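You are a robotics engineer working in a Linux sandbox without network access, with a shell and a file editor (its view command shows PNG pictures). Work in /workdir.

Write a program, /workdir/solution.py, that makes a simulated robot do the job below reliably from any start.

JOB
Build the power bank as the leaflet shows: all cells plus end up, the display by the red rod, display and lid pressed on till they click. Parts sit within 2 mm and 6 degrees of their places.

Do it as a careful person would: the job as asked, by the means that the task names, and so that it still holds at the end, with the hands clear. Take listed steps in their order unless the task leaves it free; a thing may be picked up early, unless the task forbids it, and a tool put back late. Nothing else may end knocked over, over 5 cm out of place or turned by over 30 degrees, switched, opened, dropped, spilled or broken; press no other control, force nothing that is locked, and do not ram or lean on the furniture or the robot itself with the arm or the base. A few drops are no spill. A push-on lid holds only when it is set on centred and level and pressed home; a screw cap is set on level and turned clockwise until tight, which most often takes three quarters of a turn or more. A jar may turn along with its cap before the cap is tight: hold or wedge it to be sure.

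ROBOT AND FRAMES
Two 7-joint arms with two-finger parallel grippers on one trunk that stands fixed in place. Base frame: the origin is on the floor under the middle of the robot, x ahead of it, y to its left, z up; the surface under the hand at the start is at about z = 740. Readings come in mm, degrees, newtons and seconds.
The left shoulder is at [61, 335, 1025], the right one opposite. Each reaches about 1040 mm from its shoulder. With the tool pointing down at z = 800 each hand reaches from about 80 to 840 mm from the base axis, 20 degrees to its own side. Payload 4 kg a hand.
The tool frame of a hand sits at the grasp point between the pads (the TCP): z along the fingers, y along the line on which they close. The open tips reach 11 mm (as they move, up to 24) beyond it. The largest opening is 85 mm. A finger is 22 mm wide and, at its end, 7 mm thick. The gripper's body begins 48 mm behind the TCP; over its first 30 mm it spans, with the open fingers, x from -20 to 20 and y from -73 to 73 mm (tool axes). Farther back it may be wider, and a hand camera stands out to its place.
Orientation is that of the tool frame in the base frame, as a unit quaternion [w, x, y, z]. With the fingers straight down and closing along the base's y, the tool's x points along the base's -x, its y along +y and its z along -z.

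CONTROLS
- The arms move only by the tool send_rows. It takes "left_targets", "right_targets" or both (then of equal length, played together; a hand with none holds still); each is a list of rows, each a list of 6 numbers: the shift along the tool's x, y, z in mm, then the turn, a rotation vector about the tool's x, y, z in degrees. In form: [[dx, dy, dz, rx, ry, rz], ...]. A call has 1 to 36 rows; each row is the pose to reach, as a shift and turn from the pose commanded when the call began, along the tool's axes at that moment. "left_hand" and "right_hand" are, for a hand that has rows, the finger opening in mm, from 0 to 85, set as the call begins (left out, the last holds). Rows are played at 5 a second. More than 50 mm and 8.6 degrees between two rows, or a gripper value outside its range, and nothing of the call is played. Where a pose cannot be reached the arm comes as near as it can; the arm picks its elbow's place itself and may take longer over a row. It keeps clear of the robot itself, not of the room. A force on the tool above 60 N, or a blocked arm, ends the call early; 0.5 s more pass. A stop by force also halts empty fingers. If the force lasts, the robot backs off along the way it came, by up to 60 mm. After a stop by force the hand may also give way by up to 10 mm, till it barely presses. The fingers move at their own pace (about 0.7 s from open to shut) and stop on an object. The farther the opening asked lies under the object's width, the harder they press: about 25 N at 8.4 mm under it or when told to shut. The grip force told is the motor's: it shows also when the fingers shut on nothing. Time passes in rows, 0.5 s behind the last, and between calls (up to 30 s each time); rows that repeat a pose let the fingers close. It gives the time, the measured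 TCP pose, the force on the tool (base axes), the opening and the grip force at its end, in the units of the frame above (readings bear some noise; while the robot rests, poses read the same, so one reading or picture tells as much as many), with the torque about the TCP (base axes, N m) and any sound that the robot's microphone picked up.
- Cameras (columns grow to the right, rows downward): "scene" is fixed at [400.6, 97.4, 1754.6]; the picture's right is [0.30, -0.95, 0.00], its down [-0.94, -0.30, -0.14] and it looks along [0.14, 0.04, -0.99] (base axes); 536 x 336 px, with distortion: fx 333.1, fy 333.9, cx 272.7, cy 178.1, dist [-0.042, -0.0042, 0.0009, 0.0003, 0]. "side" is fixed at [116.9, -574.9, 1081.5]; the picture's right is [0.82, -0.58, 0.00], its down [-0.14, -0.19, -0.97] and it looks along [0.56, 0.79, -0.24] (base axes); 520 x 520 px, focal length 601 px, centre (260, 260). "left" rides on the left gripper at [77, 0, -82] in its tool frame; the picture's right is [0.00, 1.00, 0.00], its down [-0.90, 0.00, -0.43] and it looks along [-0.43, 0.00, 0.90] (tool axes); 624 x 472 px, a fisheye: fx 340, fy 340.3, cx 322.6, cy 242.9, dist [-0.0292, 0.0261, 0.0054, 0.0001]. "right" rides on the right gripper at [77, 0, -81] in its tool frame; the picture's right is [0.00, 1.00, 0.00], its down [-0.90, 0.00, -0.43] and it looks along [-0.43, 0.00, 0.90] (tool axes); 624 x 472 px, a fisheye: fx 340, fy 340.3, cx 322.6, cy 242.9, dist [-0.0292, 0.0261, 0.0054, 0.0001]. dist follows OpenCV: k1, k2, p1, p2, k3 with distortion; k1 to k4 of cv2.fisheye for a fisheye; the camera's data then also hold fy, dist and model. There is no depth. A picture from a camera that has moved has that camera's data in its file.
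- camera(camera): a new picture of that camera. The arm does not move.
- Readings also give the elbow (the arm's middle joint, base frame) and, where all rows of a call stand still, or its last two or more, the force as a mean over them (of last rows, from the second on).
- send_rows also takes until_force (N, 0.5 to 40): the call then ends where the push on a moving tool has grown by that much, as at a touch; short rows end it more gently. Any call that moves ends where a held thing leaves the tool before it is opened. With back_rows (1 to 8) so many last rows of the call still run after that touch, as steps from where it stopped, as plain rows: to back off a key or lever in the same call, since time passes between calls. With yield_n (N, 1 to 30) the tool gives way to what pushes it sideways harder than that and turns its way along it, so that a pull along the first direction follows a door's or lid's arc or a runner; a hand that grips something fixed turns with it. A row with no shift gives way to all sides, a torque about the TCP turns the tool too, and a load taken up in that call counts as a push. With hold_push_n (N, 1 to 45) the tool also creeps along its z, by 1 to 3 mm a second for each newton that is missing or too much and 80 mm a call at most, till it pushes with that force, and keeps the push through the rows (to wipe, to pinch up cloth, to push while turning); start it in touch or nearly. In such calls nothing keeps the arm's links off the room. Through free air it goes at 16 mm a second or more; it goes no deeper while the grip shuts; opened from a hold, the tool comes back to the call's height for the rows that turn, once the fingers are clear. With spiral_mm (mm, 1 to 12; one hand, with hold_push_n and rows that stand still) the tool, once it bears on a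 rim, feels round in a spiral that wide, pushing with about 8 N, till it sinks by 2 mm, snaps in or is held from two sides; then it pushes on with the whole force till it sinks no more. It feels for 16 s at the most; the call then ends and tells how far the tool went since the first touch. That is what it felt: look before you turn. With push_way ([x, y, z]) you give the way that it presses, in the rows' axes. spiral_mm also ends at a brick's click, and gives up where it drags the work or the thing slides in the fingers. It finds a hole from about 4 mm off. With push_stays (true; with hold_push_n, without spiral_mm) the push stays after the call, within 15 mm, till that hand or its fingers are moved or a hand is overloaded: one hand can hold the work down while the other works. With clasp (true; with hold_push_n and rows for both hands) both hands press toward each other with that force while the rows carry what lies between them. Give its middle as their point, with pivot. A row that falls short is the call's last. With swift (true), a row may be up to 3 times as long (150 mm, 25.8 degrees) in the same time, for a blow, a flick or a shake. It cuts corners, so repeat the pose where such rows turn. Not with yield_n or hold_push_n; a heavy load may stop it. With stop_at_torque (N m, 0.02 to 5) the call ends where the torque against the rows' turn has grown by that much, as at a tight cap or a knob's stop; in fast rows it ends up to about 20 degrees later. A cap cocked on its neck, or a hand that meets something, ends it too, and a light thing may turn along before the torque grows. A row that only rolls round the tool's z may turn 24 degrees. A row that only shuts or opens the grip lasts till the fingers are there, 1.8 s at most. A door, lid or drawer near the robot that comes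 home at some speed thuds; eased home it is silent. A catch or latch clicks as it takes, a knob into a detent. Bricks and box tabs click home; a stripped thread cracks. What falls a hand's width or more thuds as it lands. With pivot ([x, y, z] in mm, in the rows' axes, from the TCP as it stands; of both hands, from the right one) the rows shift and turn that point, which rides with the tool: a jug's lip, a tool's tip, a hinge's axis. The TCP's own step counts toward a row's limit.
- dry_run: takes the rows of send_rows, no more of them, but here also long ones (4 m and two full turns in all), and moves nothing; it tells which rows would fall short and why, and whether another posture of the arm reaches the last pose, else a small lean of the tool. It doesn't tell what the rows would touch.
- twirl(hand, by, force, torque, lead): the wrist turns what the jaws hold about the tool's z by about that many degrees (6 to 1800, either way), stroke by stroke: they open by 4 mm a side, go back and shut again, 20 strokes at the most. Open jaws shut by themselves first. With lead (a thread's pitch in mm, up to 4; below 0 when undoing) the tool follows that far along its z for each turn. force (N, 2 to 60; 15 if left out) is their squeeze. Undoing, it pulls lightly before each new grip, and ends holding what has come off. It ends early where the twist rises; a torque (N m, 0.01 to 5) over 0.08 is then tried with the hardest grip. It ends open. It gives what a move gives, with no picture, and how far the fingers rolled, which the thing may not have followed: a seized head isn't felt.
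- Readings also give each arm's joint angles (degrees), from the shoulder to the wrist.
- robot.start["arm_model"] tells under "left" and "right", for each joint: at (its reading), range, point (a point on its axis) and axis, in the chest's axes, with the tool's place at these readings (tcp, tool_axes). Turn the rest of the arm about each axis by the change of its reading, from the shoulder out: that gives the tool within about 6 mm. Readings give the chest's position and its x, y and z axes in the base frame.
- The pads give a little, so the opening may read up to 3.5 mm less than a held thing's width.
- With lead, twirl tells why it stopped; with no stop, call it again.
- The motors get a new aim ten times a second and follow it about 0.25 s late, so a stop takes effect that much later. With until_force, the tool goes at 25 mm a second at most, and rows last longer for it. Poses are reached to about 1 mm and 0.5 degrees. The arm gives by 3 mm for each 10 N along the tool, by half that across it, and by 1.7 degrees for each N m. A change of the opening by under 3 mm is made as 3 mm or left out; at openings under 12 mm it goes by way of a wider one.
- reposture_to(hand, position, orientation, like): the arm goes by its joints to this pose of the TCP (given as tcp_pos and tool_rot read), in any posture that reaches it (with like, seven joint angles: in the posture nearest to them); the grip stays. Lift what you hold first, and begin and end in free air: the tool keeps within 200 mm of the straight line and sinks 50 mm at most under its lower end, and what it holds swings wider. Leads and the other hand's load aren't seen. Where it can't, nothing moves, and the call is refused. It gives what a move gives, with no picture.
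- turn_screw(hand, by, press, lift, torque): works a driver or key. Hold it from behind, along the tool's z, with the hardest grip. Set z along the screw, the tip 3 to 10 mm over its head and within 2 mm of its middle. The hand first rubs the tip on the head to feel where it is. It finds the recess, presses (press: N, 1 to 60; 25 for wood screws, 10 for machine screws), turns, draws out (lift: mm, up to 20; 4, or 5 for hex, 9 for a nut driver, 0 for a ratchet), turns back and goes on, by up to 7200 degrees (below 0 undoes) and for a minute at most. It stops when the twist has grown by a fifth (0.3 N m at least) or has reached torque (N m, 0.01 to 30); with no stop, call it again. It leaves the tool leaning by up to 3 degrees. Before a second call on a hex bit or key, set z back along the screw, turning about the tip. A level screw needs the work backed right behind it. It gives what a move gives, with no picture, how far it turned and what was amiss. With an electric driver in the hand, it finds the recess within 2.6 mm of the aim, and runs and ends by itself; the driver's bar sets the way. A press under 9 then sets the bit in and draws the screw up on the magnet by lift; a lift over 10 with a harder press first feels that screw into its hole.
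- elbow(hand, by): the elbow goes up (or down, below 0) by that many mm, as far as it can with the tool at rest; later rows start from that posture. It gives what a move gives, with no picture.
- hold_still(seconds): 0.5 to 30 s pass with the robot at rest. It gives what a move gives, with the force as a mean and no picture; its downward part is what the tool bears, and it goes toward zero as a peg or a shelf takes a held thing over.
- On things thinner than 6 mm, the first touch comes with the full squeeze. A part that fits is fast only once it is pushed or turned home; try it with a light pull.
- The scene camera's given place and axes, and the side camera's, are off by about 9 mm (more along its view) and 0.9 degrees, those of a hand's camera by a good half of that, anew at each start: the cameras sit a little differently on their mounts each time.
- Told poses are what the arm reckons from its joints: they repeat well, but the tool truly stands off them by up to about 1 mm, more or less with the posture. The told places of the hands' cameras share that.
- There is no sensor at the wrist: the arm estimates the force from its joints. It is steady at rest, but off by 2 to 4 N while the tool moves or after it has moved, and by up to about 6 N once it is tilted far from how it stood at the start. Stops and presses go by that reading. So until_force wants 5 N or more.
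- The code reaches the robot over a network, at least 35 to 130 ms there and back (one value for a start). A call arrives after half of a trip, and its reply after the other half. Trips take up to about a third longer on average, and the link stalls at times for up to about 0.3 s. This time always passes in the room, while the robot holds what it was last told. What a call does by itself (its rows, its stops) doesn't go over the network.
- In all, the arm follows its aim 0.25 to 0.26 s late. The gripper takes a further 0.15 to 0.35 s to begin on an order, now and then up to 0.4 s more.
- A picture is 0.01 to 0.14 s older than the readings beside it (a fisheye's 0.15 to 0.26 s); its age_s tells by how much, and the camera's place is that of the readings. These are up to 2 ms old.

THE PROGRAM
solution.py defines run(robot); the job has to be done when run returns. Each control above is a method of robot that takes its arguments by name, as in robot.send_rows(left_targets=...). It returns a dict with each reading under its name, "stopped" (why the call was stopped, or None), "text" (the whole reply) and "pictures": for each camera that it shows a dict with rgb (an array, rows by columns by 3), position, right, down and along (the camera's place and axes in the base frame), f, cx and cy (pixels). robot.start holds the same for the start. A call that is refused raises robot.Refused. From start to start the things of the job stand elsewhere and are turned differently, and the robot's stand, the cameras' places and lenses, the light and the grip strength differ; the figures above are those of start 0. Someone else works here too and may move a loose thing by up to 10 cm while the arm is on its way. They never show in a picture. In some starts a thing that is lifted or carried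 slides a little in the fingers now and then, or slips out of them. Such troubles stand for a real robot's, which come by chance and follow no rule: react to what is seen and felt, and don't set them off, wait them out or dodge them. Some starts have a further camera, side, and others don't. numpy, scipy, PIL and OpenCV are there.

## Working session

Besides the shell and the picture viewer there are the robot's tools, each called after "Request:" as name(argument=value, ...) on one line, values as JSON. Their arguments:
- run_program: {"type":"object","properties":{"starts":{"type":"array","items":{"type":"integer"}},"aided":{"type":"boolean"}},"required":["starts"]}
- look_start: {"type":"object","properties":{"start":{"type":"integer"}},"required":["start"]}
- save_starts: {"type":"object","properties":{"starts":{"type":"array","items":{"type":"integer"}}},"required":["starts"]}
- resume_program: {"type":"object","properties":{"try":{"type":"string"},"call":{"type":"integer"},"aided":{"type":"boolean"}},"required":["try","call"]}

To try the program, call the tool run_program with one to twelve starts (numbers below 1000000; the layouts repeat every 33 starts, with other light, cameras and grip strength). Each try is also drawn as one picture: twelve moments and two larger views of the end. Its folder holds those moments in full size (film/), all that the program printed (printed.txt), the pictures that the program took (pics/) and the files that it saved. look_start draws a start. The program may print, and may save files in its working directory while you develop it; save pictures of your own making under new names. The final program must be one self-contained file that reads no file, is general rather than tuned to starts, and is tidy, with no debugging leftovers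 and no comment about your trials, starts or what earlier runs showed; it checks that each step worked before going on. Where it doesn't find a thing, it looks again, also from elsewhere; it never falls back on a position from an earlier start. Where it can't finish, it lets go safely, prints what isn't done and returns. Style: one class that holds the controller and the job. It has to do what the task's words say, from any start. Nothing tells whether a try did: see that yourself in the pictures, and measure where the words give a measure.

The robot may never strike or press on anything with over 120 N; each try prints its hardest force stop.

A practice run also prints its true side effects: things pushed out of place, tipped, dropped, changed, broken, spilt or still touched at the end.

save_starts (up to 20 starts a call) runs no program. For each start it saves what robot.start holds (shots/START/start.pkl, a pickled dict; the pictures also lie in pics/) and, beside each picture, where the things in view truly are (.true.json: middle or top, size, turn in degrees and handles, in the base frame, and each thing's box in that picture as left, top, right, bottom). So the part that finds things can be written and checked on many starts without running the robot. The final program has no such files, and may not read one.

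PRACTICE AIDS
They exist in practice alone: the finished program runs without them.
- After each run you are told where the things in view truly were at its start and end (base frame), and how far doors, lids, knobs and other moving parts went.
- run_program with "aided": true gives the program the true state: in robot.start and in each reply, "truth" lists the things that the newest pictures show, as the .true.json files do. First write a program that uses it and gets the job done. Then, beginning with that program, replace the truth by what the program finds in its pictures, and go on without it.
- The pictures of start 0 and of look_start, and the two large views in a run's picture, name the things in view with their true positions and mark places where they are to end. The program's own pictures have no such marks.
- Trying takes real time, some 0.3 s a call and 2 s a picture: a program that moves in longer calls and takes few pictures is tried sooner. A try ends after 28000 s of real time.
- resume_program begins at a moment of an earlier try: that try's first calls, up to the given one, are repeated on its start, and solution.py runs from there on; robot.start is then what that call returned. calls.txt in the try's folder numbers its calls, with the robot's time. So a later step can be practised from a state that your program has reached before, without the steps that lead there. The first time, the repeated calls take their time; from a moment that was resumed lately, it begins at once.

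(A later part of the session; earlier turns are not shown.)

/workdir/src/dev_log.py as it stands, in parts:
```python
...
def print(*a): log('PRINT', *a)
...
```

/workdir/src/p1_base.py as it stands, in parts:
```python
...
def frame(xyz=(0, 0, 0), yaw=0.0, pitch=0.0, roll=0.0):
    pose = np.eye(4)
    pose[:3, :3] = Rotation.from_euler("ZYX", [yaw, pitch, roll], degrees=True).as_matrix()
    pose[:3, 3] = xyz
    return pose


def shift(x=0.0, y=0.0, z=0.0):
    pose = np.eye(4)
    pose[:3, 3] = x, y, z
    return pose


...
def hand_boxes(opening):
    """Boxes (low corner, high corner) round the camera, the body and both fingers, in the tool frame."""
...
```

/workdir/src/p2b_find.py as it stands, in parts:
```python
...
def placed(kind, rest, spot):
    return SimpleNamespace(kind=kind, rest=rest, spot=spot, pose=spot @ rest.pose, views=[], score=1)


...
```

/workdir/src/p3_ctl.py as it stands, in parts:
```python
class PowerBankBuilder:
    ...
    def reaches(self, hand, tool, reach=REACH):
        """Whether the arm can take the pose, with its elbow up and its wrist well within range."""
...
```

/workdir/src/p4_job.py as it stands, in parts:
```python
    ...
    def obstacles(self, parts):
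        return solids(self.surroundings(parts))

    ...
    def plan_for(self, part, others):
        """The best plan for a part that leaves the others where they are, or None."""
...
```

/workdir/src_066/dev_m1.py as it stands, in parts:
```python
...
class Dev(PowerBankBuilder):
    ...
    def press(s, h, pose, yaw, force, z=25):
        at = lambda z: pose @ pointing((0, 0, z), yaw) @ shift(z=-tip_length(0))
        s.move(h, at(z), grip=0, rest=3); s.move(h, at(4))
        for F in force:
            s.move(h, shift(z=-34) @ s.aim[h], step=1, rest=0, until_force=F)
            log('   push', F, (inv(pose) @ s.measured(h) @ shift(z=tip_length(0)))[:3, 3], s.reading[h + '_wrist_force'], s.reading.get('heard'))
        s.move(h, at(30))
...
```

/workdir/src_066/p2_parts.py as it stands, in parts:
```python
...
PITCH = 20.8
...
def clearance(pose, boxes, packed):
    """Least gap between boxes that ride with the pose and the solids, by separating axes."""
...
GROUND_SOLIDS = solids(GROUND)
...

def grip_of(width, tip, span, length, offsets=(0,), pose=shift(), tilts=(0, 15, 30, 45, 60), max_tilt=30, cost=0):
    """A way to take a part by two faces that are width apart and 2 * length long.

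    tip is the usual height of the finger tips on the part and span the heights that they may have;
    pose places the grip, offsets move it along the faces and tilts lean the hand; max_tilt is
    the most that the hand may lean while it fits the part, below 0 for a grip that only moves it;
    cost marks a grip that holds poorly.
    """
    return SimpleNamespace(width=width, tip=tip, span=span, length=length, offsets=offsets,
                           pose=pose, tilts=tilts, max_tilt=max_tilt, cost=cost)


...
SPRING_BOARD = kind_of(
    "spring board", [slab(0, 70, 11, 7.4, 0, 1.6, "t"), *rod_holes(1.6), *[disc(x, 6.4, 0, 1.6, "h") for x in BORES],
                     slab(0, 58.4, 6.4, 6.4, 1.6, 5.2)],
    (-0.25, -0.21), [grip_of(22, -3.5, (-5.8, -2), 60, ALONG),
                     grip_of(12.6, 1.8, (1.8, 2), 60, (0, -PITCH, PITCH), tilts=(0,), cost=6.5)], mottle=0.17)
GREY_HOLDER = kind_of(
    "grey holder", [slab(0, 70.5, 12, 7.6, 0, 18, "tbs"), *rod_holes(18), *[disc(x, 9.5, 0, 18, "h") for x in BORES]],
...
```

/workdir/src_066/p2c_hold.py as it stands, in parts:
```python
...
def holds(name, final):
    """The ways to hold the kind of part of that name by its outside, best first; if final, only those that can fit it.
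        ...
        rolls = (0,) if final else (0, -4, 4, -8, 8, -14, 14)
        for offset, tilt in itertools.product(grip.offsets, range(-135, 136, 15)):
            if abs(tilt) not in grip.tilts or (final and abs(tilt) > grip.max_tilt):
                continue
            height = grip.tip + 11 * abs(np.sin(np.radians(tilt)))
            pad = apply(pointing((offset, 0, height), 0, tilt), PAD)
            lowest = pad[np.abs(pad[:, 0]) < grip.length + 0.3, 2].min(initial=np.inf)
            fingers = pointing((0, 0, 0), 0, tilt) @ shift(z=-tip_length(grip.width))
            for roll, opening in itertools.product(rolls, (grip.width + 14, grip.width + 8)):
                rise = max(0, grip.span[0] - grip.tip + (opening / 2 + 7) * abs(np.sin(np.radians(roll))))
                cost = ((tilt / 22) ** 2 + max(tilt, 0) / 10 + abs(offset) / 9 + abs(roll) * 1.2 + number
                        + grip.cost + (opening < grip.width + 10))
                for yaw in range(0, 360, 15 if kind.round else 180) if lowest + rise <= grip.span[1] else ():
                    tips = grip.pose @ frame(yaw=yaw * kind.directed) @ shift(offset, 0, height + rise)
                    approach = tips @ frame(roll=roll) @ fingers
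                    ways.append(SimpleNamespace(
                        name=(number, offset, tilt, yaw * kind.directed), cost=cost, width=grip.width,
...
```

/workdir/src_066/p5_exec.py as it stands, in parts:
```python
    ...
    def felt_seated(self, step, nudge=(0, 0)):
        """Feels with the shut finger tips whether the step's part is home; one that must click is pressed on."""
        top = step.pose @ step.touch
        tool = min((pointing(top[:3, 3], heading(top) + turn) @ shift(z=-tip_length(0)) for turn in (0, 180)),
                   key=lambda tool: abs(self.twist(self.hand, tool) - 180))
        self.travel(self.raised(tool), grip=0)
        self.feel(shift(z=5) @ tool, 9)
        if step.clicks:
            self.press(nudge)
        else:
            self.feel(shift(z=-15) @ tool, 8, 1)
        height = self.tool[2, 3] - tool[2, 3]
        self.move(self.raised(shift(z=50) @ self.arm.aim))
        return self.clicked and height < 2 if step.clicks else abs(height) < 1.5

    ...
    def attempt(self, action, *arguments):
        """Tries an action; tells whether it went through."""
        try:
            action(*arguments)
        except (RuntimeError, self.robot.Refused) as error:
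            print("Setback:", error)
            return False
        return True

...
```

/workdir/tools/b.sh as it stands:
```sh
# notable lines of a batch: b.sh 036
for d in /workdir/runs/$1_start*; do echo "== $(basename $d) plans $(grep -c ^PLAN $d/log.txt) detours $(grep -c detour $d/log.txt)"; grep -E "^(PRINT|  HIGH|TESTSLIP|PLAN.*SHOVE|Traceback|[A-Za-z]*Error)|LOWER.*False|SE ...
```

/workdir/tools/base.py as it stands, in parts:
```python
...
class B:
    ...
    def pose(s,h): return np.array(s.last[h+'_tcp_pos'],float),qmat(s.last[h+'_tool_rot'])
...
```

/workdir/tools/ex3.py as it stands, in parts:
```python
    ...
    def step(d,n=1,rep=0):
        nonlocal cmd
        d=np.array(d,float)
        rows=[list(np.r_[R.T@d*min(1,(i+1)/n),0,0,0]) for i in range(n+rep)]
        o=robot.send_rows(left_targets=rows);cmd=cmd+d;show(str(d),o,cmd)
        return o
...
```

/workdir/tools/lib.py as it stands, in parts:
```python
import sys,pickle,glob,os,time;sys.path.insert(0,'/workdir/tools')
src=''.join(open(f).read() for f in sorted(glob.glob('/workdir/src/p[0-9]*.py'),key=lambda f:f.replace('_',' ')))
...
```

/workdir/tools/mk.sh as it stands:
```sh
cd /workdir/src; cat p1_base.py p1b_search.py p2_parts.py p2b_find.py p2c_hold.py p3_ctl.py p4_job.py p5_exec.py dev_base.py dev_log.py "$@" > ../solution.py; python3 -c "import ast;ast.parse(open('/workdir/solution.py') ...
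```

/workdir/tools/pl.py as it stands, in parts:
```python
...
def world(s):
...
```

Request:
run_program(starts=[525,533,534,535,536,537,538,539,540,541,542,543])

```text
start 525: the program ran to its end; ended at 2905 s after 1299 calls; force stops 0; side effects: none; picture: runs/067_start525/film.png
truly, at the start (base frame, mm): green spring board middle [680.0, -85.0, 755.0], turned -90.0 degrees; tall grey cell holder middle [754.0, 360.0, 755.0], turned -91.0 degrees; purple cell middle [483.0, -52.0, 778.0], turned -78.0 degrees; purple cell middle [510.0, -85.0, 778.0], turned -90.0 degrees; purple cell middle [528.0, -167.0, 778.0], turned 96.0 degrees; purple cell middle [565.0, -30.0, 778.0], turned -90.0 degrees; purple cell middle [565.0, -85.0, 778.0], turned -90.0 degrees; purple cell middle [565.0, -140.0, 778.0], turned -90.0 degrees; white cell holder middle [580.0, 345.0, 752.0], turned -90.0 degrees; blue control board middle [760.0, -162.0, 753.0], turned 92.0 degrees; orange button middle [650.0, 112.0, 751.0], turned 42.0 degrees; aluminium sleeve middle [662.0, 412.0, 790.0], turned 124.0 degrees; charge display middle [733.0, -115.0, 750.0], turned -90.0 degrees; black port lid middle [497.0, 413.0, 750.0], turned -54.0 degrees; black end cap middle [570.0, 130.0, 795.0], turned -90.0 degrees; green job board middle [625.0, 130.0, 759.0], turned -90.0 degrees
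truly, at the end (base frame, mm): green spring board middle [570.0, 130.0, 763.0], turned -90.0 degrees; tall grey cell holder middle [570.0, 130.0, 771.0], turned -90.0 degrees; purple cell middle [570.0, 182.0, 798.0], turned 72.0 degrees; purple cell middle [569.0, 140.0, 798.0], turned 60.0 degrees; purple cell middle [570.0, 119.0, 798.0], turned 171.0 degrees; purple cell middle [569.0, 161.0, 798.0], turned 60.0 degrees; purple cell middle [570.0, 78.0, 798.0], turned -109.0 degrees; purple cell middle [569.0, 99.0, 798.0], turned -101.0 degrees; white cell holder middle [570.0, 130.0, 827.0], turned -90.0 degrees; blue control board middle [571.0, 131.0, 839.0], turned -90.0 degrees; orange button middle [650.0, 112.0, 751.0], turned 42.0 degrees; aluminium sleeve middle [662.0, 412.0, 790.0], turned 124.0 degrees; charge display middle [571.0, 89.0, 842.0], turned -90.0 degrees; black port lid middle [497.0, 413.0, 750.0], turned -54.0 degrees; white usb lead middle [487.0, 603.0, 742.0]; white wide usb plug middle [466.0, 698.0, 744.0], turned 0.0 degrees

start 533: the program ran to its end; ended at 2578 s after 1221 calls; force stops 0; side effects: none; picture: runs/067_start533/film.png
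truly, at the start (base frame, mm): green spring board middle [730.0, -35.0, 755.0], turned -90.0 degrees; tall grey cell holder middle [690.0, 395.0, 755.0], turned -90.0 degrees; purple cell middle [505.0, 10.0, 772.0], turned -25.0 degrees; purple cell middle [560.0, -35.0, 778.0], turned -90.0 degrees; purple cell middle [581.0, -156.0, 778.0], turned 157.0 degrees; purple cell middle [615.0, 20.0, 778.0], turned -90.0 degrees; purple cell middle [615.0, -35.0, 778.0], turned -90.0 degrees; purple cell middle [615.0, -90.0, 778.0], turned -90.0 degrees; white cell holder middle [623.0, 449.0, 752.0], turned 89.0 degrees; blue control board middle [703.0, -179.0, 751.0], turned -42.0 degrees; orange button middle [739.0, 156.0, 751.0], turned 5.0 degrees; aluminium sleeve middle [736.0, 381.0, 790.0], turned -96.0 degrees; charge display middle [783.0, -65.0, 750.0], turned -90.0 degrees; black port lid middle [526.0, 420.0, 750.0], turned 105.0 degrees; black end cap middle [620.0, 180.0, 795.0], turned -90.0 degrees; green job board middle [675.0, 180.0, 759.0], turned -90.0 degrees
truly, at the end (base frame, mm): green spring board middle [620.0, 180.0, 763.0], turned -90.0 degrees; tall grey cell holder middle [620.0, 181.0, 771.0], turned -90.0 degrees; purple cell middle [620.0, 171.0, 798.0], turned 125.0 degrees; purple cell middle [620.0, 150.0, 798.0], turned 61.0 degrees; purple cell middle [620.0, 128.0, 798.0], turned -83.0 degrees; purple cell middle [619.0, 233.0, 798.0], turned 60.0 degrees; purple cell middle [620.0, 212.0, 798.0], turned 61.0 degrees; purple cell middle [620.0, 191.0, 798.0], turned 60.0 degrees; white cell holder middle [620.0, 180.0, 827.0], turned 90.0 degrees; blue control board middle [621.0, 180.0, 839.0], turned -90.0 degrees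; orange button middle [739.0, 156.0, 751.0], turned 5.0 degrees; aluminium sleeve middle [754.0, 271.0, 790.0], turned 90.0 degrees; charge display middle [621.0, 138.0, 842.0], turned -90.0 degrees; black port lid middle [720.0, 441.0, 750.0], turned 45.0 degrees; white usb lead middle [537.0, 653.0, 742.0]; black end cap middle [620.0, 180.0, 795.0], turned -90.0 degrees

start 534: the program ran to its end; ended at 1690 s after 831 calls; force stops 0; side effects: none; picture: runs/067_start534/film.png
truly, at the start (base frame, mm): green spring board middle [680.0, -85.0, 755.0], turned -90.0 degrees; tall grey cell holder middle [719.0, 274.0, 755.0], turned 45.0 degrees; purple cell middle [519.0, -9.0, 778.0], turned 46.0 degrees; purple cell middle [519.0, -118.0, 778.0], turned -67.0 degrees; purple cell middle [424.0, -201.0, 772.0], turned 88.0 degrees; purple cell middle [565.0, -30.0, 778.0], turned -90.0 degrees; purple cell middle [565.0, -85.0, 778.0], turned -90.0 degrees; purple cell middle [565.0, -140.0, 778.0], turned -90.0 degrees; white cell holder middle [580.0, 345.0, 752.0], turned -90.0 degrees; blue control board middle [613.0, 38.0, 753.0], turned 93.0 degrees; orange button middle [751.0, 99.0, 751.0], turned 64.0 degrees; aluminium sleeve middle [761.0, 391.0, 790.0], turned 17.0 degrees; charge display middle [733.0, -115.0, 750.0], turned -90.0 degrees; black port lid middle [474.0, 354.0, 750.0], turned 24.0 degrees; black end cap middle [570.0, 130.0, 795.0], turned -90.0 degrees; green job board middle [625.0, 130.0, 759.0], turned -90.0 degrees
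truly, at the end (base frame, mm): green spring board middle [570.0, 131.0, 763.0], turned -90.0 degrees; tall grey cell holder middle [570.0, 130.0, 771.0], turned -90.0 degrees; purple cell middle [570.0, 161.0, 798.0], turned -167.0 degrees; purple cell middle [570.0, 79.0, 798.0], turned 83.0 degrees; purple cell middle [570.0, 99.0, 798.0], turned -122.0 degrees; purple cell middle [570.0, 141.0, 798.0], turned 163.0 degrees; purple cell middle [571.0, 182.0, 798.0], turned 135.0 degrees; purple cell middle [570.0, 120.0, 798.0], turned 60.0 degrees; white cell holder middle [570.0, 130.0, 827.0], turned -90.0 degrees; blue control board middle [571.0, 130.0, 839.0], turned -90.0 degrees; orange button middle [751.0, 99.0, 751.0], turned 64.0 degrees; aluminium sleeve middle [761.0, 391.0, 790.0], turned 17.0 degrees; charge display middle [571.0, 88.0, 842.0], turned -90.0 degrees; black port lid middle [474.0, 354.0, 750.0], turned 24.0 degrees; white usb lead middle [487.0, 603.0, 742.0]; white wide usb plug middle [466.0, 698.0, 744.0], turned 0.0 degrees

start 535: the program ran to its end; ended at 1829 s after 887 calls; force stops 0; side effects: none; picture: runs/067_start535/film.png
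truly, at the start (base frame, mm): green spring board middle [730.0, -85.0, 755.0], turned -90.0 degrees; tall grey cell holder middle [690.0, 345.0, 755.0], turned -90.0 degrees; purple cell middle [576.0, 3.0, 778.0], turned 99.0 degrees; purple cell middle [560.0, -85.0, 778.0], turned -90.0 degrees; purple cell middle [560.0, -140.0, 778.0], turned -90.0 degrees; purple cell middle [615.0, -30.0, 778.0], turned -90.0 degrees; purple cell middle [615.0, -85.0, 778.0], turned -90.0 degrees; purple cell middle [615.0, -140.0, 778.0], turned -90.0 degrees; white cell holder middle [630.0, 345.0, 752.0], turned -90.0 degrees; blue control board middle [736.0, 76.0, 753.0], turned 52.0 degrees; orange button middle [676.0, -229.0, 745.0], turned -138.0 degrees; aluminium sleeve middle [679.0, 235.0, 790.0], turned -1.0 degrees; charge display middle [813.0, -144.0, 750.0], turned 5.0 degrees; black port lid middle [521.0, 404.0, 750.0], turned 21.0 degrees; black end cap middle [620.0, 130.0, 795.0], turned -90.0 degrees; green job board middle [675.0, 130.0, 759.0], turned -90.0 degrees
truly, at the end (base frame, mm): green spring board middle [621.0, 130.0, 763.0], turned -90.0 degrees; tall grey cell holder middle [621.0, 131.0, 771.0], turned -90.0 degrees; purple cell middle [621.0, 120.0, 798.0], turned -111.0 degrees; purple cell middle [621.0, 162.0, 798.0], turned 60.0 degrees; purple cell middle [621.0, 182.0, 798.0], turned 60.0 degrees; purple cell middle [621.0, 100.0, 798.0], turned 60.0 degrees; purple cell middle [621.0, 142.0, 798.0], turned 60.0 degrees; purple cell middle [621.0, 79.0, 798.0], turned 103.0 degrees; white cell holder middle [620.0, 131.0, 827.0], turned -90.0 degrees; blue control board middle [621.0, 130.0, 839.0], turned -90.0 degrees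; orange button middle [676.0, -229.0, 745.0], turned -138.0 degrees; aluminium sleeve middle [679.0, 235.0, 790.0], turned -1.0 degrees; charge display middle [621.0, 88.0, 842.0], turned -90.0 degrees; black port lid middle [521.0, 404.0, 750.0], turned 21.0 degrees; white usb lead middle [537.0, 603.0, 742.0]; white wide usb plug middle [516.0, 698.0, 744.0], turned 0.0 degrees

start 536: the program ran to its end; ended at 1868 s after 952 calls; force stops 0; side effects: none; picture: runs/067_start536/film.png
truly, at the start (base frame, mm): green spring board middle [680.0, -85.0, 755.0], turned -90.0 degrees; tall grey cell holder middle [600.0, 421.0, 755.0], turned 118.0 degrees; purple cell middle [527.0, 15.0, 778.0], turned 160.0 degrees; purple cell middle [510.0, -85.0, 778.0], turned -90.0 degrees; purple cell middle [546.0, -208.0, 778.0], turned -8.0 degrees; purple cell middle [565.0, -30.0, 778.0], turned -90.0 degrees; purple cell middle [565.0, -85.0, 778.0], turned -90.0 degrees; purple cell middle [565.0, -140.0, 778.0], turned -90.0 degrees; white cell holder middle [729.0, 411.0, 752.0], turned -52.0 degrees; blue control board middle [789.0, -191.0, 752.0], turned 156.0 degrees; orange button middle [630.0, 82.0, 751.0], turned -175.0 degrees; aluminium sleeve middle [408.0, 410.0, 754.0], turned 92.0 degrees; charge display middle [733.0, -115.0, 750.0], turned -90.0 degrees; black port lid middle [517.0, 345.0, 750.0], turned -90.0 degrees; black end cap middle [570.0, 130.0, 795.0], turned -90.0 degrees; green job board middle [625.0, 130.0, 759.0], turned -90.0 degrees
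truly, at the end (base frame, mm): green spring board middle [570.0, 131.0, 763.0], turned -90.0 degrees; tall grey cell holder middle [570.0, 130.0, 771.0], turned 90.0 degrees; purple cell middle [570.0, 140.0, 798.0], turned -125.0 degrees; purple cell middle [571.0, 120.0, 798.0], turned 60.0 degrees; purple cell middle [570.0, 99.0, 798.0], turned 144.0 degrees; purple cell middle [571.0, 78.0, 798.0], turned -100.0 degrees; purple cell middle [570.0, 182.0, 798.0], turned 135.0 degrees; purple cell middle [570.0, 162.0, 798.0], turned 60.0 degrees; white cell holder middle [570.0, 130.0, 827.0], turned -90.0 degrees; blue control board middle [571.0, 131.0, 839.0], turned -90.0 degrees; orange button middle [630.0, 82.0, 751.0], turned -175.0 degrees; aluminium sleeve middle [408.0, 410.0, 754.0], turned 92.0 degrees; charge display middle [571.0, 89.0, 842.0], turned -90.0 degrees; black port lid middle [517.0, 345.0, 750.0], turned -90.0 degrees; white usb lead middle [487.0, 603.0, 742.0]; white wide usb plug middle [466.0, 698.0, 744.0], turned 0.0 degrees

start 537: the program ran to its end; ended at 1776 s after 877 calls; force stops 0; side effects: none; picture: runs/067_start537/film.png
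truly, at the start (base frame, mm): green spring board middle [730.0, -35.0, 755.0], turned -90.0 degrees; tall grey cell holder middle [693.0, 281.0, 755.0], turned -102.0 degrees; purple cell middle [576.0, 73.0, 778.0], turned 142.0 degrees; purple cell middle [560.0, -35.0, 778.0], turned -90.0 degrees; purple cell middle [567.0, -116.0, 778.0], turned -97.0 degrees; purple cell middle [615.0, 20.0, 778.0], turned -90.0 degrees; purple cell middle [615.0, -35.0, 778.0], turned -90.0 degrees; purple cell middle [615.0, -90.0, 778.0], turned -90.0 degrees; white cell holder middle [630.0, 395.0, 752.0], turned -90.0 degrees; blue control board middle [659.0, -171.0, 751.0], turned -16.0 degrees; orange button middle [680.0, 120.0, 751.0], turned 23.0 degrees; aluminium sleeve middle [732.0, 439.0, 790.0], turned 28.0 degrees; charge display middle [783.0, -65.0, 750.0], turned -90.0 degrees; black port lid middle [527.0, 444.0, 750.0], turned -74.0 degrees; black end cap middle [620.0, 180.0, 795.0], turned -90.0 degrees; green job board middle [675.0, 180.0, 759.0], turned -90.0 degrees
truly, at the end (base frame, mm): green spring board middle [621.0, 180.0, 763.0], turned -90.0 degrees; tall grey cell holder middle [621.0, 180.0, 771.0], turned 90.0 degrees; purple cell middle [621.0, 190.0, 798.0], turned -143.0 degrees; purple cell middle [621.0, 232.0, 798.0], turned 61.0 degrees; purple cell middle [621.0, 149.0, 798.0], turned -22.0 degrees; purple cell middle [621.0, 211.0, 798.0], turned 60.0 degrees; purple cell middle [621.0, 170.0, 798.0], turned 60.0 degrees; purple cell middle [621.0, 128.0, 798.0], turned 60.0 degrees; white cell holder middle [621.0, 180.0, 827.0], turned -90.0 degrees; blue control board middle [621.0, 181.0, 839.0], turned -90.0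 degrees; orange button middle [680.0, 120.0, 751.0], turned 23.0 degrees; aluminium sleeve middle [732.0, 439.0, 790.0], turned 28.0 degrees; charge display middle [621.0, 139.0, 842.0], turned -90.0 degrees; black port lid middle [527.0, 444.0, 750.0], turned -74.0 degrees; white usb lead middle [537.0, 653.0, 742.0]; black end cap middle [620.0, 180.0, 795.0], turned -90.0 degrees

start 538: the program ran to its end; ended at 1895 s after 905 calls; force stops 0; side effects: none; picture: runs/067_start538/film.png
truly, at the start (base frame, mm): green spring board middle [680.0, -85.0, 755.0], turned -90.0 degrees; tall grey cell holder middle [755.0, 283.0, 755.0], turned 106.0 degrees; purple cell middle [447.0, -94.0, 772.0], turned 162.0 degrees; purple cell middle [517.0, -64.0, 778.0], turned 7.0 degrees; purple cell middle [510.0, -140.0, 778.0], turned -90.0 degrees; purple cell middle [565.0, -30.0, 778.0], turned -90.0 degrees; purple cell middle [565.0, -85.0, 778.0], turned -90.0 degrees; purple cell middle [565.0, -140.0, 778.0], turned -90.0 degrees; white cell holder middle [580.0, 345.0, 752.0], turned -90.0 degrees; blue control board middle [633.0, 99.0, 753.0], turned 73.0 degrees; orange button middle [612.0, -228.0, 745.0], turned -134.0 degrees; aluminium sleeve middle [618.0, 235.0, 790.0], turned -1.0 degrees; charge display middle [755.0, -131.0, 750.0], turned 44.0 degrees; black port lid middle [459.0, 401.0, 750.0], turned 137.0 degrees; black end cap middle [570.0, 130.0, 795.0], turned -90.0 degrees; green job board middle [625.0, 130.0, 759.0], turned -90.0 degrees
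truly, at the end (base frame, mm): green spring board middle [571.0, 130.0, 763.0], turned -90.0 degrees; tall grey cell holder middle [570.0, 130.0, 771.0], turned -90.0 degrees; purple cell middle [570.0, 182.0, 798.0], turned -48.0 degrees; purple cell middle [570.0, 99.0, 798.0], turned 157.0 degrees; purple cell middle [570.0, 120.0, 798.0], turned 60.0 degrees; purple cell middle [570.0, 140.0, 798.0], turned 60.0 degrees; purple cell middle [570.0, 79.0, 798.0], turned 60.0 degrees; purple cell middle [570.0, 162.0, 798.0], turned 60.0 degrees; white cell holder middle [570.0, 130.0, 827.0], turned -90.0 degrees; blue control board middle [571.0, 130.0, 839.0], turned -90.0 degrees; orange button middle [612.0, -228.0, 745.0], turned -134.0 degrees; aluminium sleeve middle [618.0, 235.0, 790.0], turned -1.0 degrees; charge display middle [571.0, 88.0, 842.0], turned -90.0 degrees; black port lid middle [459.0, 401.0, 750.0], turned 137.0 degrees; white usb lead middle [487.0, 603.0, 742.0]; white wide usb plug middle [466.0, 698.0, 744.0], turned 0.0 degrees

start 539: the program ran to its end; ended at 1815 s after 864 calls; force stops 0; side effects: none; picture: runs/067_start539/film.png
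truly, at the start (base frame, mm): green spring board middle [680.0, -85.0, 755.0], turned -90.0 degrees; tall grey cell holder middle [673.0, 225.0, 755.0], turned 179.0 degrees; purple cell middle [541.0, 29.0, 778.0], turned -165.0 degrees; purple cell middle [515.0, -62.0, 778.0], turned 118.0 degrees; purple cell middle [510.0, -140.0, 778.0], turned -90.0 degrees; purple cell middle [565.0, -30.0, 778.0], turned -90.0 degrees; purple cell middle [565.0, -85.0, 778.0], turned -90.0 degrees; purple cell middle [565.0, -140.0, 778.0], turned -90.0 degrees; white cell holder middle [582.0, 388.0, 752.0], turned -95.0 degrees; blue control board middle [629.0, -149.0, 758.0], turned -85.0 degrees; orange button middle [776.0, -197.0, 751.0], turned 139.0 degrees; aluminium sleeve middle [673.0, 403.0, 790.0], turned 113.0 degrees; charge display middle [733.0, -115.0, 750.0], turned -90.0 degrees; black port lid middle [476.0, 357.0, 750.0], turned 117.0 degrees; black end cap middle [570.0, 130.0, 795.0], turned -90.0 degrees; green job board middle [625.0, 130.0, 759.0], turned -90.0 degrees
truly, at the end (base frame, mm): green spring board middle [570.0, 130.0, 763.0], turned -90.0 degrees; tall grey cell holder middle [570.0, 131.0, 771.0], turned -90.0 degrees; purple cell middle [570.0, 183.0, 798.0], turned -90.0 degrees; purple cell middle [571.0, 100.0, 798.0], turned -98.0 degrees; purple cell middle [570.0, 121.0, 798.0], turned 60.0 degrees; purple cell middle [570.0, 162.0, 798.0], turned 60.0 degrees; purple cell middle [570.0, 79.0, 798.0], turned 60.0 degrees; purple cell middle [570.0, 141.0, 798.0], turned 135.0 degrees; white cell holder middle [570.0, 131.0, 827.0], turned 90.0 degrees; blue control board middle [570.0, 130.0, 839.0], turned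 -90.0 degrees; orange button middle [776.0, -197.0, 751.0], turned 139.0 degrees; aluminium sleeve middle [673.0, 403.0, 790.0], turned 113.0 degrees; charge display middle [571.0, 88.0, 842.0], turned -90.0 degrees; black port lid middle [476.0, 357.0, 750.0], turned 117.0 degrees; white usb lead middle [487.0, 603.0, 742.0]; white wide usb plug middle [466.0, 698.0, 744.0], turned 0.0 degrees

start 540: the program ran to its end; ended at 1844 s after 897 calls; force stops 0; side effects: none; picture: runs/067_start540/film.png
truly, at the start (base frame, mm): green spring board middle [730.0, -35.0, 755.0], turned -90.0 degrees; tall grey cell holder middle [697.0, 436.0, 755.0], turned 66.0 degrees; purple cell middle [490.0, 56.0, 772.0], turned 75.0 degrees; purple cell middle [581.0, -10.0, 778.0], turned -36.0 degrees; purple cell middle [530.0, -66.0, 778.0], turned 80.0 degrees; purple cell middle [615.0, 20.0, 778.0], turned -90.0 degrees; purple cell middle [615.0, -35.0, 778.0], turned -90.0 degrees; purple cell middle [615.0, -90.0, 778.0], turned -90.0 degrees; white cell holder middle [630.0, 395.0, 752.0], turned -90.0 degrees; blue control board middle [688.0, 150.0, 753.0], turned -95.0 degrees; orange button middle [716.0, 167.0, 751.0], turned -130.0 degrees; aluminium sleeve middle [776.0, 337.0, 790.0], turned 94.0 degrees; charge display middle [783.0, -65.0, 750.0], turned -90.0 degrees; black port lid middle [582.0, 495.0, 750.0], turned 93.0 degrees; black end cap middle [620.0, 180.0, 795.0], turned -90.0 degrees; green job board middle [675.0, 180.0, 759.0], turned -90.0 degrees
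truly, at the end (base frame, mm): green spring board middle [620.0, 180.0, 763.0], turned -90.0 degrees; tall grey cell holder middle [620.0, 180.0, 771.0], turned -90.0 degrees; purple cell middle [620.0, 211.0, 798.0], turned -136.0 degrees; purple cell middle [620.0, 169.0, 798.0], turned 39.0 degrees; purple cell middle [620.0, 148.0, 798.0], turned -130.0 degrees; purple cell middle [620.0, 128.0, 798.0], turned 60.0 degrees; purple cell middle [620.0, 190.0, 798.0], turned 60.0 degrees; purple cell middle [620.0, 231.0, 798.0], turned 60.0 degrees; white cell holder middle [620.0, 180.0, 827.0], turned -90.0 degrees; blue control board middle [620.0, 180.0, 839.0], turned -90.0 degrees; orange button middle [716.0, 167.0, 751.0], turned -130.0 degrees; aluminium sleeve middle [776.0, 337.0, 790.0], turned 94.0 degrees; charge display middle [620.0, 138.0, 842.0], turned -91.0 degrees; black port lid middle [582.0, 495.0, 750.0], turned 93.0 degrees; white usb lead middle [537.0, 653.0, 742.0]; black end cap middle [620.0, 180.0, 795.0], turned -90.0 degrees

start 541: the program ran to its end; ended at 575 s after 265 calls; force stops 0; side effects: none; picture: runs/067_start541/film.png
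truly, at the start (base frame, mm): green spring board middle [730.0, -135.0, 755.0], turned -90.0 degrees; tall grey cell holder middle [690.0, 295.0, 755.0], turned -90.0 degrees; purple cell middle [491.0, -121.0, 772.0], turned 47.0 degrees; purple cell middle [560.0, -135.0, 778.0], turned -90.0 degrees; purple cell middle [545.0, -223.0, 778.0], turned 161.0 degrees; purple cell middle [601.0, -100.0, 778.0], turned 11.0 degrees; purple cell middle [615.0, -135.0, 778.0], turned -90.0 degrees; purple cell middle [615.0, -190.0, 778.0], turned -90.0 degrees; white cell holder middle [625.0, 236.0, 752.0], turned -115.0 degrees; blue control board middle [811.0, -61.0, 753.0], turned -92.0 degrees; orange button middle [640.0, -230.0, 751.0], turned 7.0 degrees; aluminium sleeve middle [778.0, 370.0, 790.0], turned 51.0 degrees; charge display middle [768.0, -190.0, 750.0], turned -118.0 degrees; black port lid middle [533.0, 387.0, 750.0], turned 47.0 degrees; black end cap middle [620.0, 80.0, 795.0], turned -90.0 degrees; green job board middle [675.0, 80.0, 759.0], turned -90.0 degrees
truly, at the end (base frame, mm): green spring board middle [746.0, -84.0, 752.0], turned -89.0 degrees; tall grey cell holder middle [690.0, 295.0, 755.0], turned -90.0 degrees; purple cell middle [491.0, -121.0, 772.0], turned 47.0 degrees; purple cell middle [560.0, -135.0, 778.0], turned -90.0 degrees; purple cell middle [545.0, -223.0, 778.0], turned 161.0 degrees; purple cell middle [601.0, -100.0, 778.0], turned 11.0 degrees; purple cell middle [615.0, -135.0, 778.0], turned -90.0 degrees; purple cell middle [615.0, -190.0, 778.0], turned -90.0 degrees; white cell holder middle [625.0, 236.0, 752.0], turned -115.0 degrees; blue control board middle [811.0, -61.0, 753.0],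 turned -92.0 degrees; orange button middle [640.0, -230.0, 751.0], turned 7.0 degrees; aluminium sleeve middle [778.0, 370.0, 790.0], turned 51.0 degrees; charge display middle [768.0, -190.0, 750.0], turned -118.0 degrees; black port lid middle [533.0, 387.0, 750.0], turned 47.0 degrees; white usb lead middle [537.0, 553.0, 742.0]; white wide usb plug middle [516.0, 648.0, 744.0], turned 0.0 degrees

start 542: the program ran to its end; ended at 1942 s after 943 calls; force stops 0; side effects: none; picture: runs/067_start542/film.png
truly, at the start (base frame, mm): green spring board middle [680.0, -85.0, 755.0], turned -90.0 degrees; tall grey cell holder middle [640.0, 345.0, 755.0], turned -90.0 degrees; purple cell middle [439.0, -47.0, 772.0], turned -47.0 degrees; purple cell middle [527.0, -99.0, 778.0], turned -153.0 degrees; purple cell middle [543.0, -195.0, 778.0], turned 101.0 degrees; purple cell middle [565.0, -30.0, 778.0], turned -90.0 degrees; purple cell middle [565.0, -85.0, 778.0], turned -90.0 degrees; purple cell middle [565.0, -140.0, 778.0], turned -90.0 degrees; white cell holder middle [580.0, 345.0, 752.0], turned -90.0 degrees; blue control board middle [751.0, -8.0, 753.0], turned 104.0 degrees; orange button middle [714.0, 29.0, 751.0], turned 117.0 degrees; aluminium sleeve middle [751.0, 377.0, 790.0], turned -79.0 degrees; charge display middle [733.0, -115.0, 750.0], turned -90.0 degrees; black port lid middle [458.0, 405.0, 750.0], turned 36.0 degrees; black end cap middle [570.0, 130.0, 795.0], turned -90.0 degrees; green job board middle [625.0, 130.0, 759.0], turned -90.0 degrees
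truly, at the end (base frame, mm): green spring board middle [571.0, 131.0, 763.0], turned -90.0 degrees; tall grey cell holder middle [571.0, 131.0, 771.0], turned -90.0 degrees; purple cell middle [571.0, 120.0, 798.0], turned 103.0 degrees; purple cell middle [570.0, 162.0, 798.0], turned -2.0 degrees; purple cell middle [571.0, 100.0, 798.0], turned -109.0 degrees; purple cell middle [571.0, 142.0, 798.0], turned 60.0 degrees; purple cell middle [571.0, 183.0, 798.0], turned 135.0 degrees; purple cell middle [571.0, 79.0, 798.0], turned 12.0 degrees; white cell holder middle [571.0, 131.0, 827.0], turned -90.0 degrees; blue control board middle [571.0, 131.0, 839.0], turned -90.0 degrees; orange button middle [714.0, 29.0, 751.0], turned 117.0 degrees; aluminium sleeve middle [751.0, 377.0, 790.0], turned -79.0 degrees; charge display middle [571.0, 89.0, 842.0], turned -90.0 degrees; black port lid middle [458.0, 405.0, 750.0], turned 36.0 degrees; white usb lead middle [487.0, 603.0, 742.0]; white wide usb plug middle [466.0, 698.0, 744.0], turned 0.0 degrees

start 543: the program ran to its end; ended at 1800 s after 861 calls; force stops 0; side effects: none; picture: runs/067_start543/film.png
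truly, at the start (base frame, mm): green spring board middle [680.0, -135.0, 755.0], turned -90.0 degrees; tall grey cell holder middle [640.0, 295.0, 755.0], turned -90.0 degrees; purple cell middle [456.0, -99.0, 772.0], turned -106.0 degrees; purple cell middle [510.0, -135.0, 778.0], turned -90.0 degrees; purple cell middle [528.0, -201.0, 778.0], turned 105.0 degrees; purple cell middle [565.0, -80.0, 778.0], turned -90.0 degrees; purple cell middle [565.0, -135.0, 778.0], turned -90.0 degrees; purple cell middle [565.0, -190.0, 778.0], turned -90.0 degrees; white cell holder middle [580.0, 295.0, 752.0], turned -90.0 degrees; blue control board middle [674.0, 72.0, 753.0], turned -100.0 degrees; orange button middle [686.0, -39.0, 751.0], turned 42.0 degrees; aluminium sleeve middle [767.0, 366.0, 790.0], turned -48.0 degrees; charge display middle [752.0, -171.0, 750.0], turned 8.0 degrees; black port lid middle [518.0, 362.0, 750.0], turned -76.0 degrees; black end cap middle [570.0, 80.0, 795.0], turned -90.0 degrees; green job board middle [625.0, 80.0, 759.0], turned -90.0 degrees
truly, at the end (base frame, mm): green spring board middle [571.0, 80.0, 763.0], turned -90.0 degrees; tall grey cell holder middle [570.0, 80.0, 771.0], turned -90.0 degrees; purple cell middle [570.0, 132.0, 798.0], turned 43.0 degrees; purple cell middle [570.0, 91.0, 798.0], turned 60.0 degrees; purple cell middle [570.0, 49.0, 798.0], turned -180.0 degrees; purple cell middle [570.0, 112.0, 798.0], turned 60.0 degrees; purple cell middle [570.0, 70.0, 798.0], turned 60.0 degrees; purple cell middle [571.0, 29.0, 798.0], turned 59.0 degrees; white cell holder middle [570.0, 81.0, 827.0], turned -90.0 degrees; blue control board middle [570.0, 81.0, 839.0], turned -90.0 degrees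; orange button middle [686.0, -39.0, 751.0], turned 42.0 degrees; aluminium sleeve middle [767.0, 366.0, 790.0], turned -48.0 degrees; charge display middle [570.0, 39.0, 842.0], turned -90.0 degrees; black port lid middle [518.0, 362.0, 750.0], turned -76.0 degrees; white usb lead middle [487.0, 553.0, 742.0]; white wide usb plug middle [466.0, 648.0, 744.0], turned 0.0 degrees
```

```bash
cd /workdir; awk '/PLAN 10 display/{f=1} f' runs/067_start534/log.txt | grep -v "  fit\|view" | sed -n 14,42p | cut -c1-170; for s in 525 533 535 536 537 538 539 540 542 543; do echo $s $(grep -c "FELT display False" runs/067_start$s/log.txt) $(grep PRINT runs/067_start$s/log.txt | sed 's/PRINT //; s/Setback: //' | head -7 | tr '\n' ';' | cut -c1-260); done
```

```text
  mv r call 398 t 733 [ 42.07   0.82 108.99 179.96] e [ 1.05  1.48 -7.65] 15   F [0.6, -0.8, 11.4] o 15.9  load [41.35  0.93 82.09 -0.07 -0.02  0.38]
  mv r call 399 t 734 [ 42.07   0.82 108.89 179.96] e [ 1.33  1.73 -9.54] 15   F [0.1, -1.3, 13.8] o 15.9  load [41.27  0.93 82.   -0.07  0.14  0.38]
  mv r call 400 t 735 [ 42.07   0.82 108.79 179.96] e [  1.61   1.97 -11.44] 15   F [-0.8, -2.1, 16.6] o 15.9  load [41.31  0.97 81.9  -0.07  0.06  0.46]
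  mv r call 401 t 736 [ 42.38   0.72 107.69 179.96] e [  1.58   2.11 -12.34] 15   F [-1.1, -2.0, 17.9] o 15.9 snap load [41.65  0.91 80.79 -0.07 -0.02  0.54]
  mv r call 402 t 737 [ 42.38   0.62 107.59 179.96] e [  1.71   2.2  -14.24] 15   F [-0.5, -1.3, 19.9] o 15.9  load [41.57  0.89 80.7  -0.07  0.14  0.71]
  mv r call 403 t 738 [ 42.38   0.52 108.19 179.96] e [ 0.01 -0.09 -0.6 ]    F [0.7, -0.9, 3.7] o 15.9  load [41.61  0.82 81.3  -0.07  0.06  0.79]
  LOWER display (np.float64(1.0),) True
  mv r call 404 t 739 [ 42.58   0.62 108.59 179.96] e [-0.21  0.09  0.8 ]    F [1.1, -0.1, 2.2] o 15.9  load [41.85  0.89 81.69 -0.07 -0.02  0.71]
  mv r call 405 t 741 [ 42.58   0.62 108.49 179.96] e [-0.21  0.09  0.9 ]    F [1.5, -0.2, 1.6] o 26.4  load None
  mv r call 407 t 743 [ 42.37   1.42 159.49 179.96] e [-0.03  0.79 -0.16]    F [1.9, 0.2, 1.3] o 26.4  load None
  mv r call 409 t 746 [ 42.48   0.62 117.99 179.96] e [-0.48  0.62  0.53] 9   F [0.5, -0.2, 2.0] o 0.0  load None
  mv r call 410 t 747 [ 42.18   0.42 116.29 179.96] e [-0.02  0.61  0.23] 15   F [-0.1, -1.4, 1.0] o 0.0  load None
  FELT display False
  mv r call 413 t 751 [ 42.28   0.52 117.89 179.96] e [-0.28  0.52  0.63] 9   F [0.1, 0.1, 1.9] o 0.0  load None
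  mv r call 414 t 752 [ 42.28  -0.48 116.79 179.96] e [-0.12  0.16 -0.27] 15   F [0.5, -0.1, 1.2] o 0.0  load None
  FELT display False
  mv r call 417 t 756 [ 42.18   0.32 118.79 179.96] e [-0.18  0.32 -0.27] 9   F [0.6, 0.5, 1.5] o 0.0  load None
  mv r call 418 t 757 [ 42.38   0.22 116.39 179.96] e [-0.22 -0.04  0.13] 15   F [0.2, 0.0, 1.4] o 0.0  load None
  FELT display False
  mv r call 421 t 761 [  42.28    0.52  117.89 -179.96] e [-0.28  0.52  0.63] 9   F [0.6, 0.6, 2.2] o 0.0  load None
  mv r call 422 t 762 [  41.78   -0.38  116.69 -179.96] e [-0.12 -0.19 -0.17] 15   F [1.0, 0.3, 1.9] o 0.0  load None
  FELT display False
  mv r call 425 t 766 [  42.28   -0.18  118.19 -179.96] e [-0.28 -0.18  0.33] 9   F [2.4, -0.1, 0.9] o 0.0  load None
  mv r call 426 t 767 [  42.98    0.42  117.39 -179.96] e [-0.32  0.61 -0.87] 15   F [-1.1, 0.1, 1.5] o 0.0  load None
  FELT display False
  mv r call 429 t 771 [  41.98    0.12  118.49 -179.96] e [0.02 0.12 0.03] 9   F [1.0, 0.8, 1.7] o 0.0  load None
  mv r call 430 t 772 [  42.58   -0.58  116.59 -179.96] e [-0.42  0.51 -0.07] 15   F [1.3, 0.4, 1.3] o 0.0  load None
  FELT display False
  mv r call 433 t 776 [ 42.38   0.22 117.89 179.96] e [-0.38  0.22  0.63] 9   F [0.7, 0.3, 1.2] o 0.0  load None
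525 9 the display does not sit in its place;there is no way to take the display;there is no way to take the display;there is no way to take the display;Not fitted: display;Not fitted: button;Not fitted: sleeve;
533 9 the display does not sit in its place;the fingers missed the display;there is no way to take the display;there is no way to take the display;Not fitted: display;Not fitted: button;Not fitted: sleeve;
535 9 the display does not sit in its place;there is no way to take the display;there is no way to take the display;there is no way to take the display;Not fitted: display;Not fitted: button;Not fitted: sleeve;
536 9 the cell slipped out of the fingers;the cell slipped out of the fingers;the cell slipped out of the fingers;the display slipped out of the fingers;the display does not sit in its place;there is no way to take the display;there is no way to take the display;
537 9 the display does not sit in its place;there is no way to take the display;there is no way to take the display;there is no way to take the display;Not fitted: display;Not fitted: button;Not fitted: sleeve;
538 9 the left arm fell short;the display does not sit in its place;there is no way to take the display;there is no way to take the display;there is no way to take the display;Not fitted: display;Not fitted: button;
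539 9 the display does not sit in its place;there is no way to take the display;there is no way to take the display;there is no way to take the display;Not fitted: display;Not fitted: button;Not fitted: sleeve;
540 9 the display does not sit in its place;there is no way to take the display;there is no way to take the display;there is no way to take the display;Not fitted: display;Not fitted: button;Not fitted: sleeve;
542 9 the cell slipped out of the fingers;the display does not sit in its place;there is no way to take the display;there is no way to take the display;there is no way to take the display;Not fitted: display;Not fitted: button;
543 9 the display does not sit in its place;there is no way to take the display;there is no way to take the display;there is no way to take the display;Not fitted: display;Not fitted: button;Not fitted: sleeve;
```

```bash
cd /workdir; grep -v "  fit\|view" runs/067_start541/log.txt | grep "PLAN\|PRINT\|spring\|HAND\|STOP" | cut -c1-190 | head -44
```

```text
    spring board True [214.91 110.27  -3.36   0.06  -0.01  -0.19] sc 0.78 st 0.11 m 1.29
PLAN 0 spring board call 63 ('spring board', 'right', (0, 0, 0, 0), 0, 'cost 0.0', 'direct') 0s
  REVIEW spring board True [214.99 110.08  -3.34   0.08  -0.1   -0.2 ] sc 0.64 st 0.00
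  HAND spring board [-0.05  0.02  0.45  0.09 -0.1  -0.03] 
  mv r call 77 t 151 [ 150.67  125.76   42.98 -179.99] e [-117.72   40.35   -4.01]  STOP stopped in row 9 (right hand): the held thing left the tool; the commanded pose is now the measured o
PRINT Setback: the spring board slipped out of the fingers
    spring board True [163.82 125.7   -6.46   0.84  -0.21 -18.33] sc 0.80 st 0.09 m 1.35
PLAN 0 spring board call 105 None 3s
PRINT Setback: there is no way to take the spring board
    spring board True [163.82 125.74  -6.41   0.87  -0.37 -19.53] sc 0.81 st 0.10 m 0.93
PLAN 0 spring board call 133 None 2s
PRINT Setback: there is no way to take the spring board
    spring board True [163.62 125.68  -6.23   0.94  -0.06 -20.12] sc 0.70 st 0.02 m 0.52
PLAN 0 spring board call 261 None 3s
PRINT Setback: there is no way to take the spring board
PRINT Not fitted: spring board
PRINT Not fitted: grey holder
PRINT Not fitted: cell
PRINT Not fitted: cell
PRINT Not fitted: cell
PRINT Not fitted: cell
PRINT Not fitted: cell
PRINT Not fitted: cell
PRINT Not fitted: white holder
PRINT Not fitted: control board
PRINT Not fitted: display
PRINT Not fitted: button
PRINT Not fitted: sleeve
PRINT Not fitted: lid
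```

```bash
cd /workdir; cat > /tmp/e8.py <<'E'
import sys; sys.path.insert(0,'/workdir/tools'); from ed import *
rep('''        if step.clicks:
            self.press(nudge)
        else:
''','''        if step.clicks and not self.clicked:
            self.press(nudge)
        else:
''')
rep('''one that must click is pressed on."""''','''one yet to click is pressed on."""''')
rep('''def grip_of(width, tip, span, length, offsets=(0,), pose=shift(), tilts=(0, 15, 30, 45, 60), max_tilt=30, cost=0):
''','''def grip_of(width, tip, span, length, offsets=(0,), pose=shift(), tilts=(0, 15, 30, 45, 60), max_tilt=30,
            slack=(14, 8), cost=0):
''')
rep('''    cost marks a grip that holds poorly.
''','''    slack is how much wider than the part the fingers may come, and cost marks a grip that holds poorly.
''')
rep('''pose=pose, tilts=tilts, max_tilt=max_tilt, cost=cost)''','''pose=pose, tilts=tilts, max_tilt=max_tilt, slack=slack, cost=cost)''')
rep('''                     grip_of(12.6, 1.8, (1.8, 2), 60, (0, -PITCH, PITCH), tilts=(0,), cost=6.5)], mottle=0.17)
''','''                     grip_of(12.6, 1.8, (1.8, 2), 60, (0, -PITCH, PITCH), tilts=(0,), slack=(14, 8, 4), cost=6.5)],
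    mottle=0.17)
''')
rep('''itertools.product(rolls, (grip.width + 14, grip.width + 8)):''','''itertools.product(rolls, np.add(grip.width, grip.slack)):''')
E
python3 /tmp/e8.py; bash tools/mk.sh; cd tools; export OMP_NUM_THREADS=1 OPENBLAS_NUM_THREADS=1; cat > t541.py <<'E'
from pl import *
B=world(541%33);B.loose=[p for p in B.loose if p.kind is not SPRING_BOARD]
for q in ([163.82,125.7,-6.46,0.84,-0.21,-18.33],[163.82,125.74,-6.41,0.87,-0.37,-19.53],[163.62,125.68,-6.23,0.94,-0.06,-20.12],[100,100,-10.5,0,0,0]):
    p=placed(SPRING_BOARD,SPRING_BOARD.rests[0],frame(q[:3],*q[3:]));th=B.obstacles(B.loose)
    pl=B.plan_for(p,B.loose);print(pl and (pl.hand,pl.hold.name,pl.hold.opening,pl.cost,bool(pl.moved)))
    for h in holds('spring board',True):
        if h.width<13 and h.name[1]==0 and q[5]:
            t=p.pose@h.twin@h.approach
            print('  ',h.opening,[B.reaches(a,t) for a in B.arms],*['%.1f'%clearance(t,hand_boxes(o),x) for x in (th,GROUND_SOLIDS) for o in (h.opening,h.width)])
E
timeout 100 python3 t541.py
```

```text
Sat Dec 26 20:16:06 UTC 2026
None
   26.6 [False, False] 17.1 17.5 -0.4 1.4
   26.6 [False, False] 17.1 17.5 -0.4 1.4
   20.6 [False, False] 17.3 17.5 0.3 1.4
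   20.6 [False, False] 17.3 17.5 0.3 1.4
   16.6 [False, False] 17.4 17.5 0.8 1.4
   16.6 [False, False] 17.4 17.5 0.8 1.4
None
   26.6 [False, False] 17.0 17.4 -0.8 1.1
   26.6 [False, False] 17.0 17.4 -0.8 1.1
   20.6 [False, False] 17.2 17.4 -0.1 1.1
   20.6 [False, False] 17.2 17.4 -0.1 1.1
   16.6 [False, False] 17.3 17.4 0.5 1.1
   16.6 [False, False] 17.3 17.4 0.5 1.1
None
   26.6 [False, False] 16.8 17.2 -0.7 1.2
   26.6 [False, False] 16.8 17.2 -0.7 1.2
   20.6 [False, False] 17.0 17.2 -0.0 1.2
   20.6 [False, False] 17.0 17.2 -0.0 1.2
   16.6 [False, False] 17.1 17.2 0.6 1.2
   16.6 [False, False] 17.1 17.2 0.6 1.2
None
```

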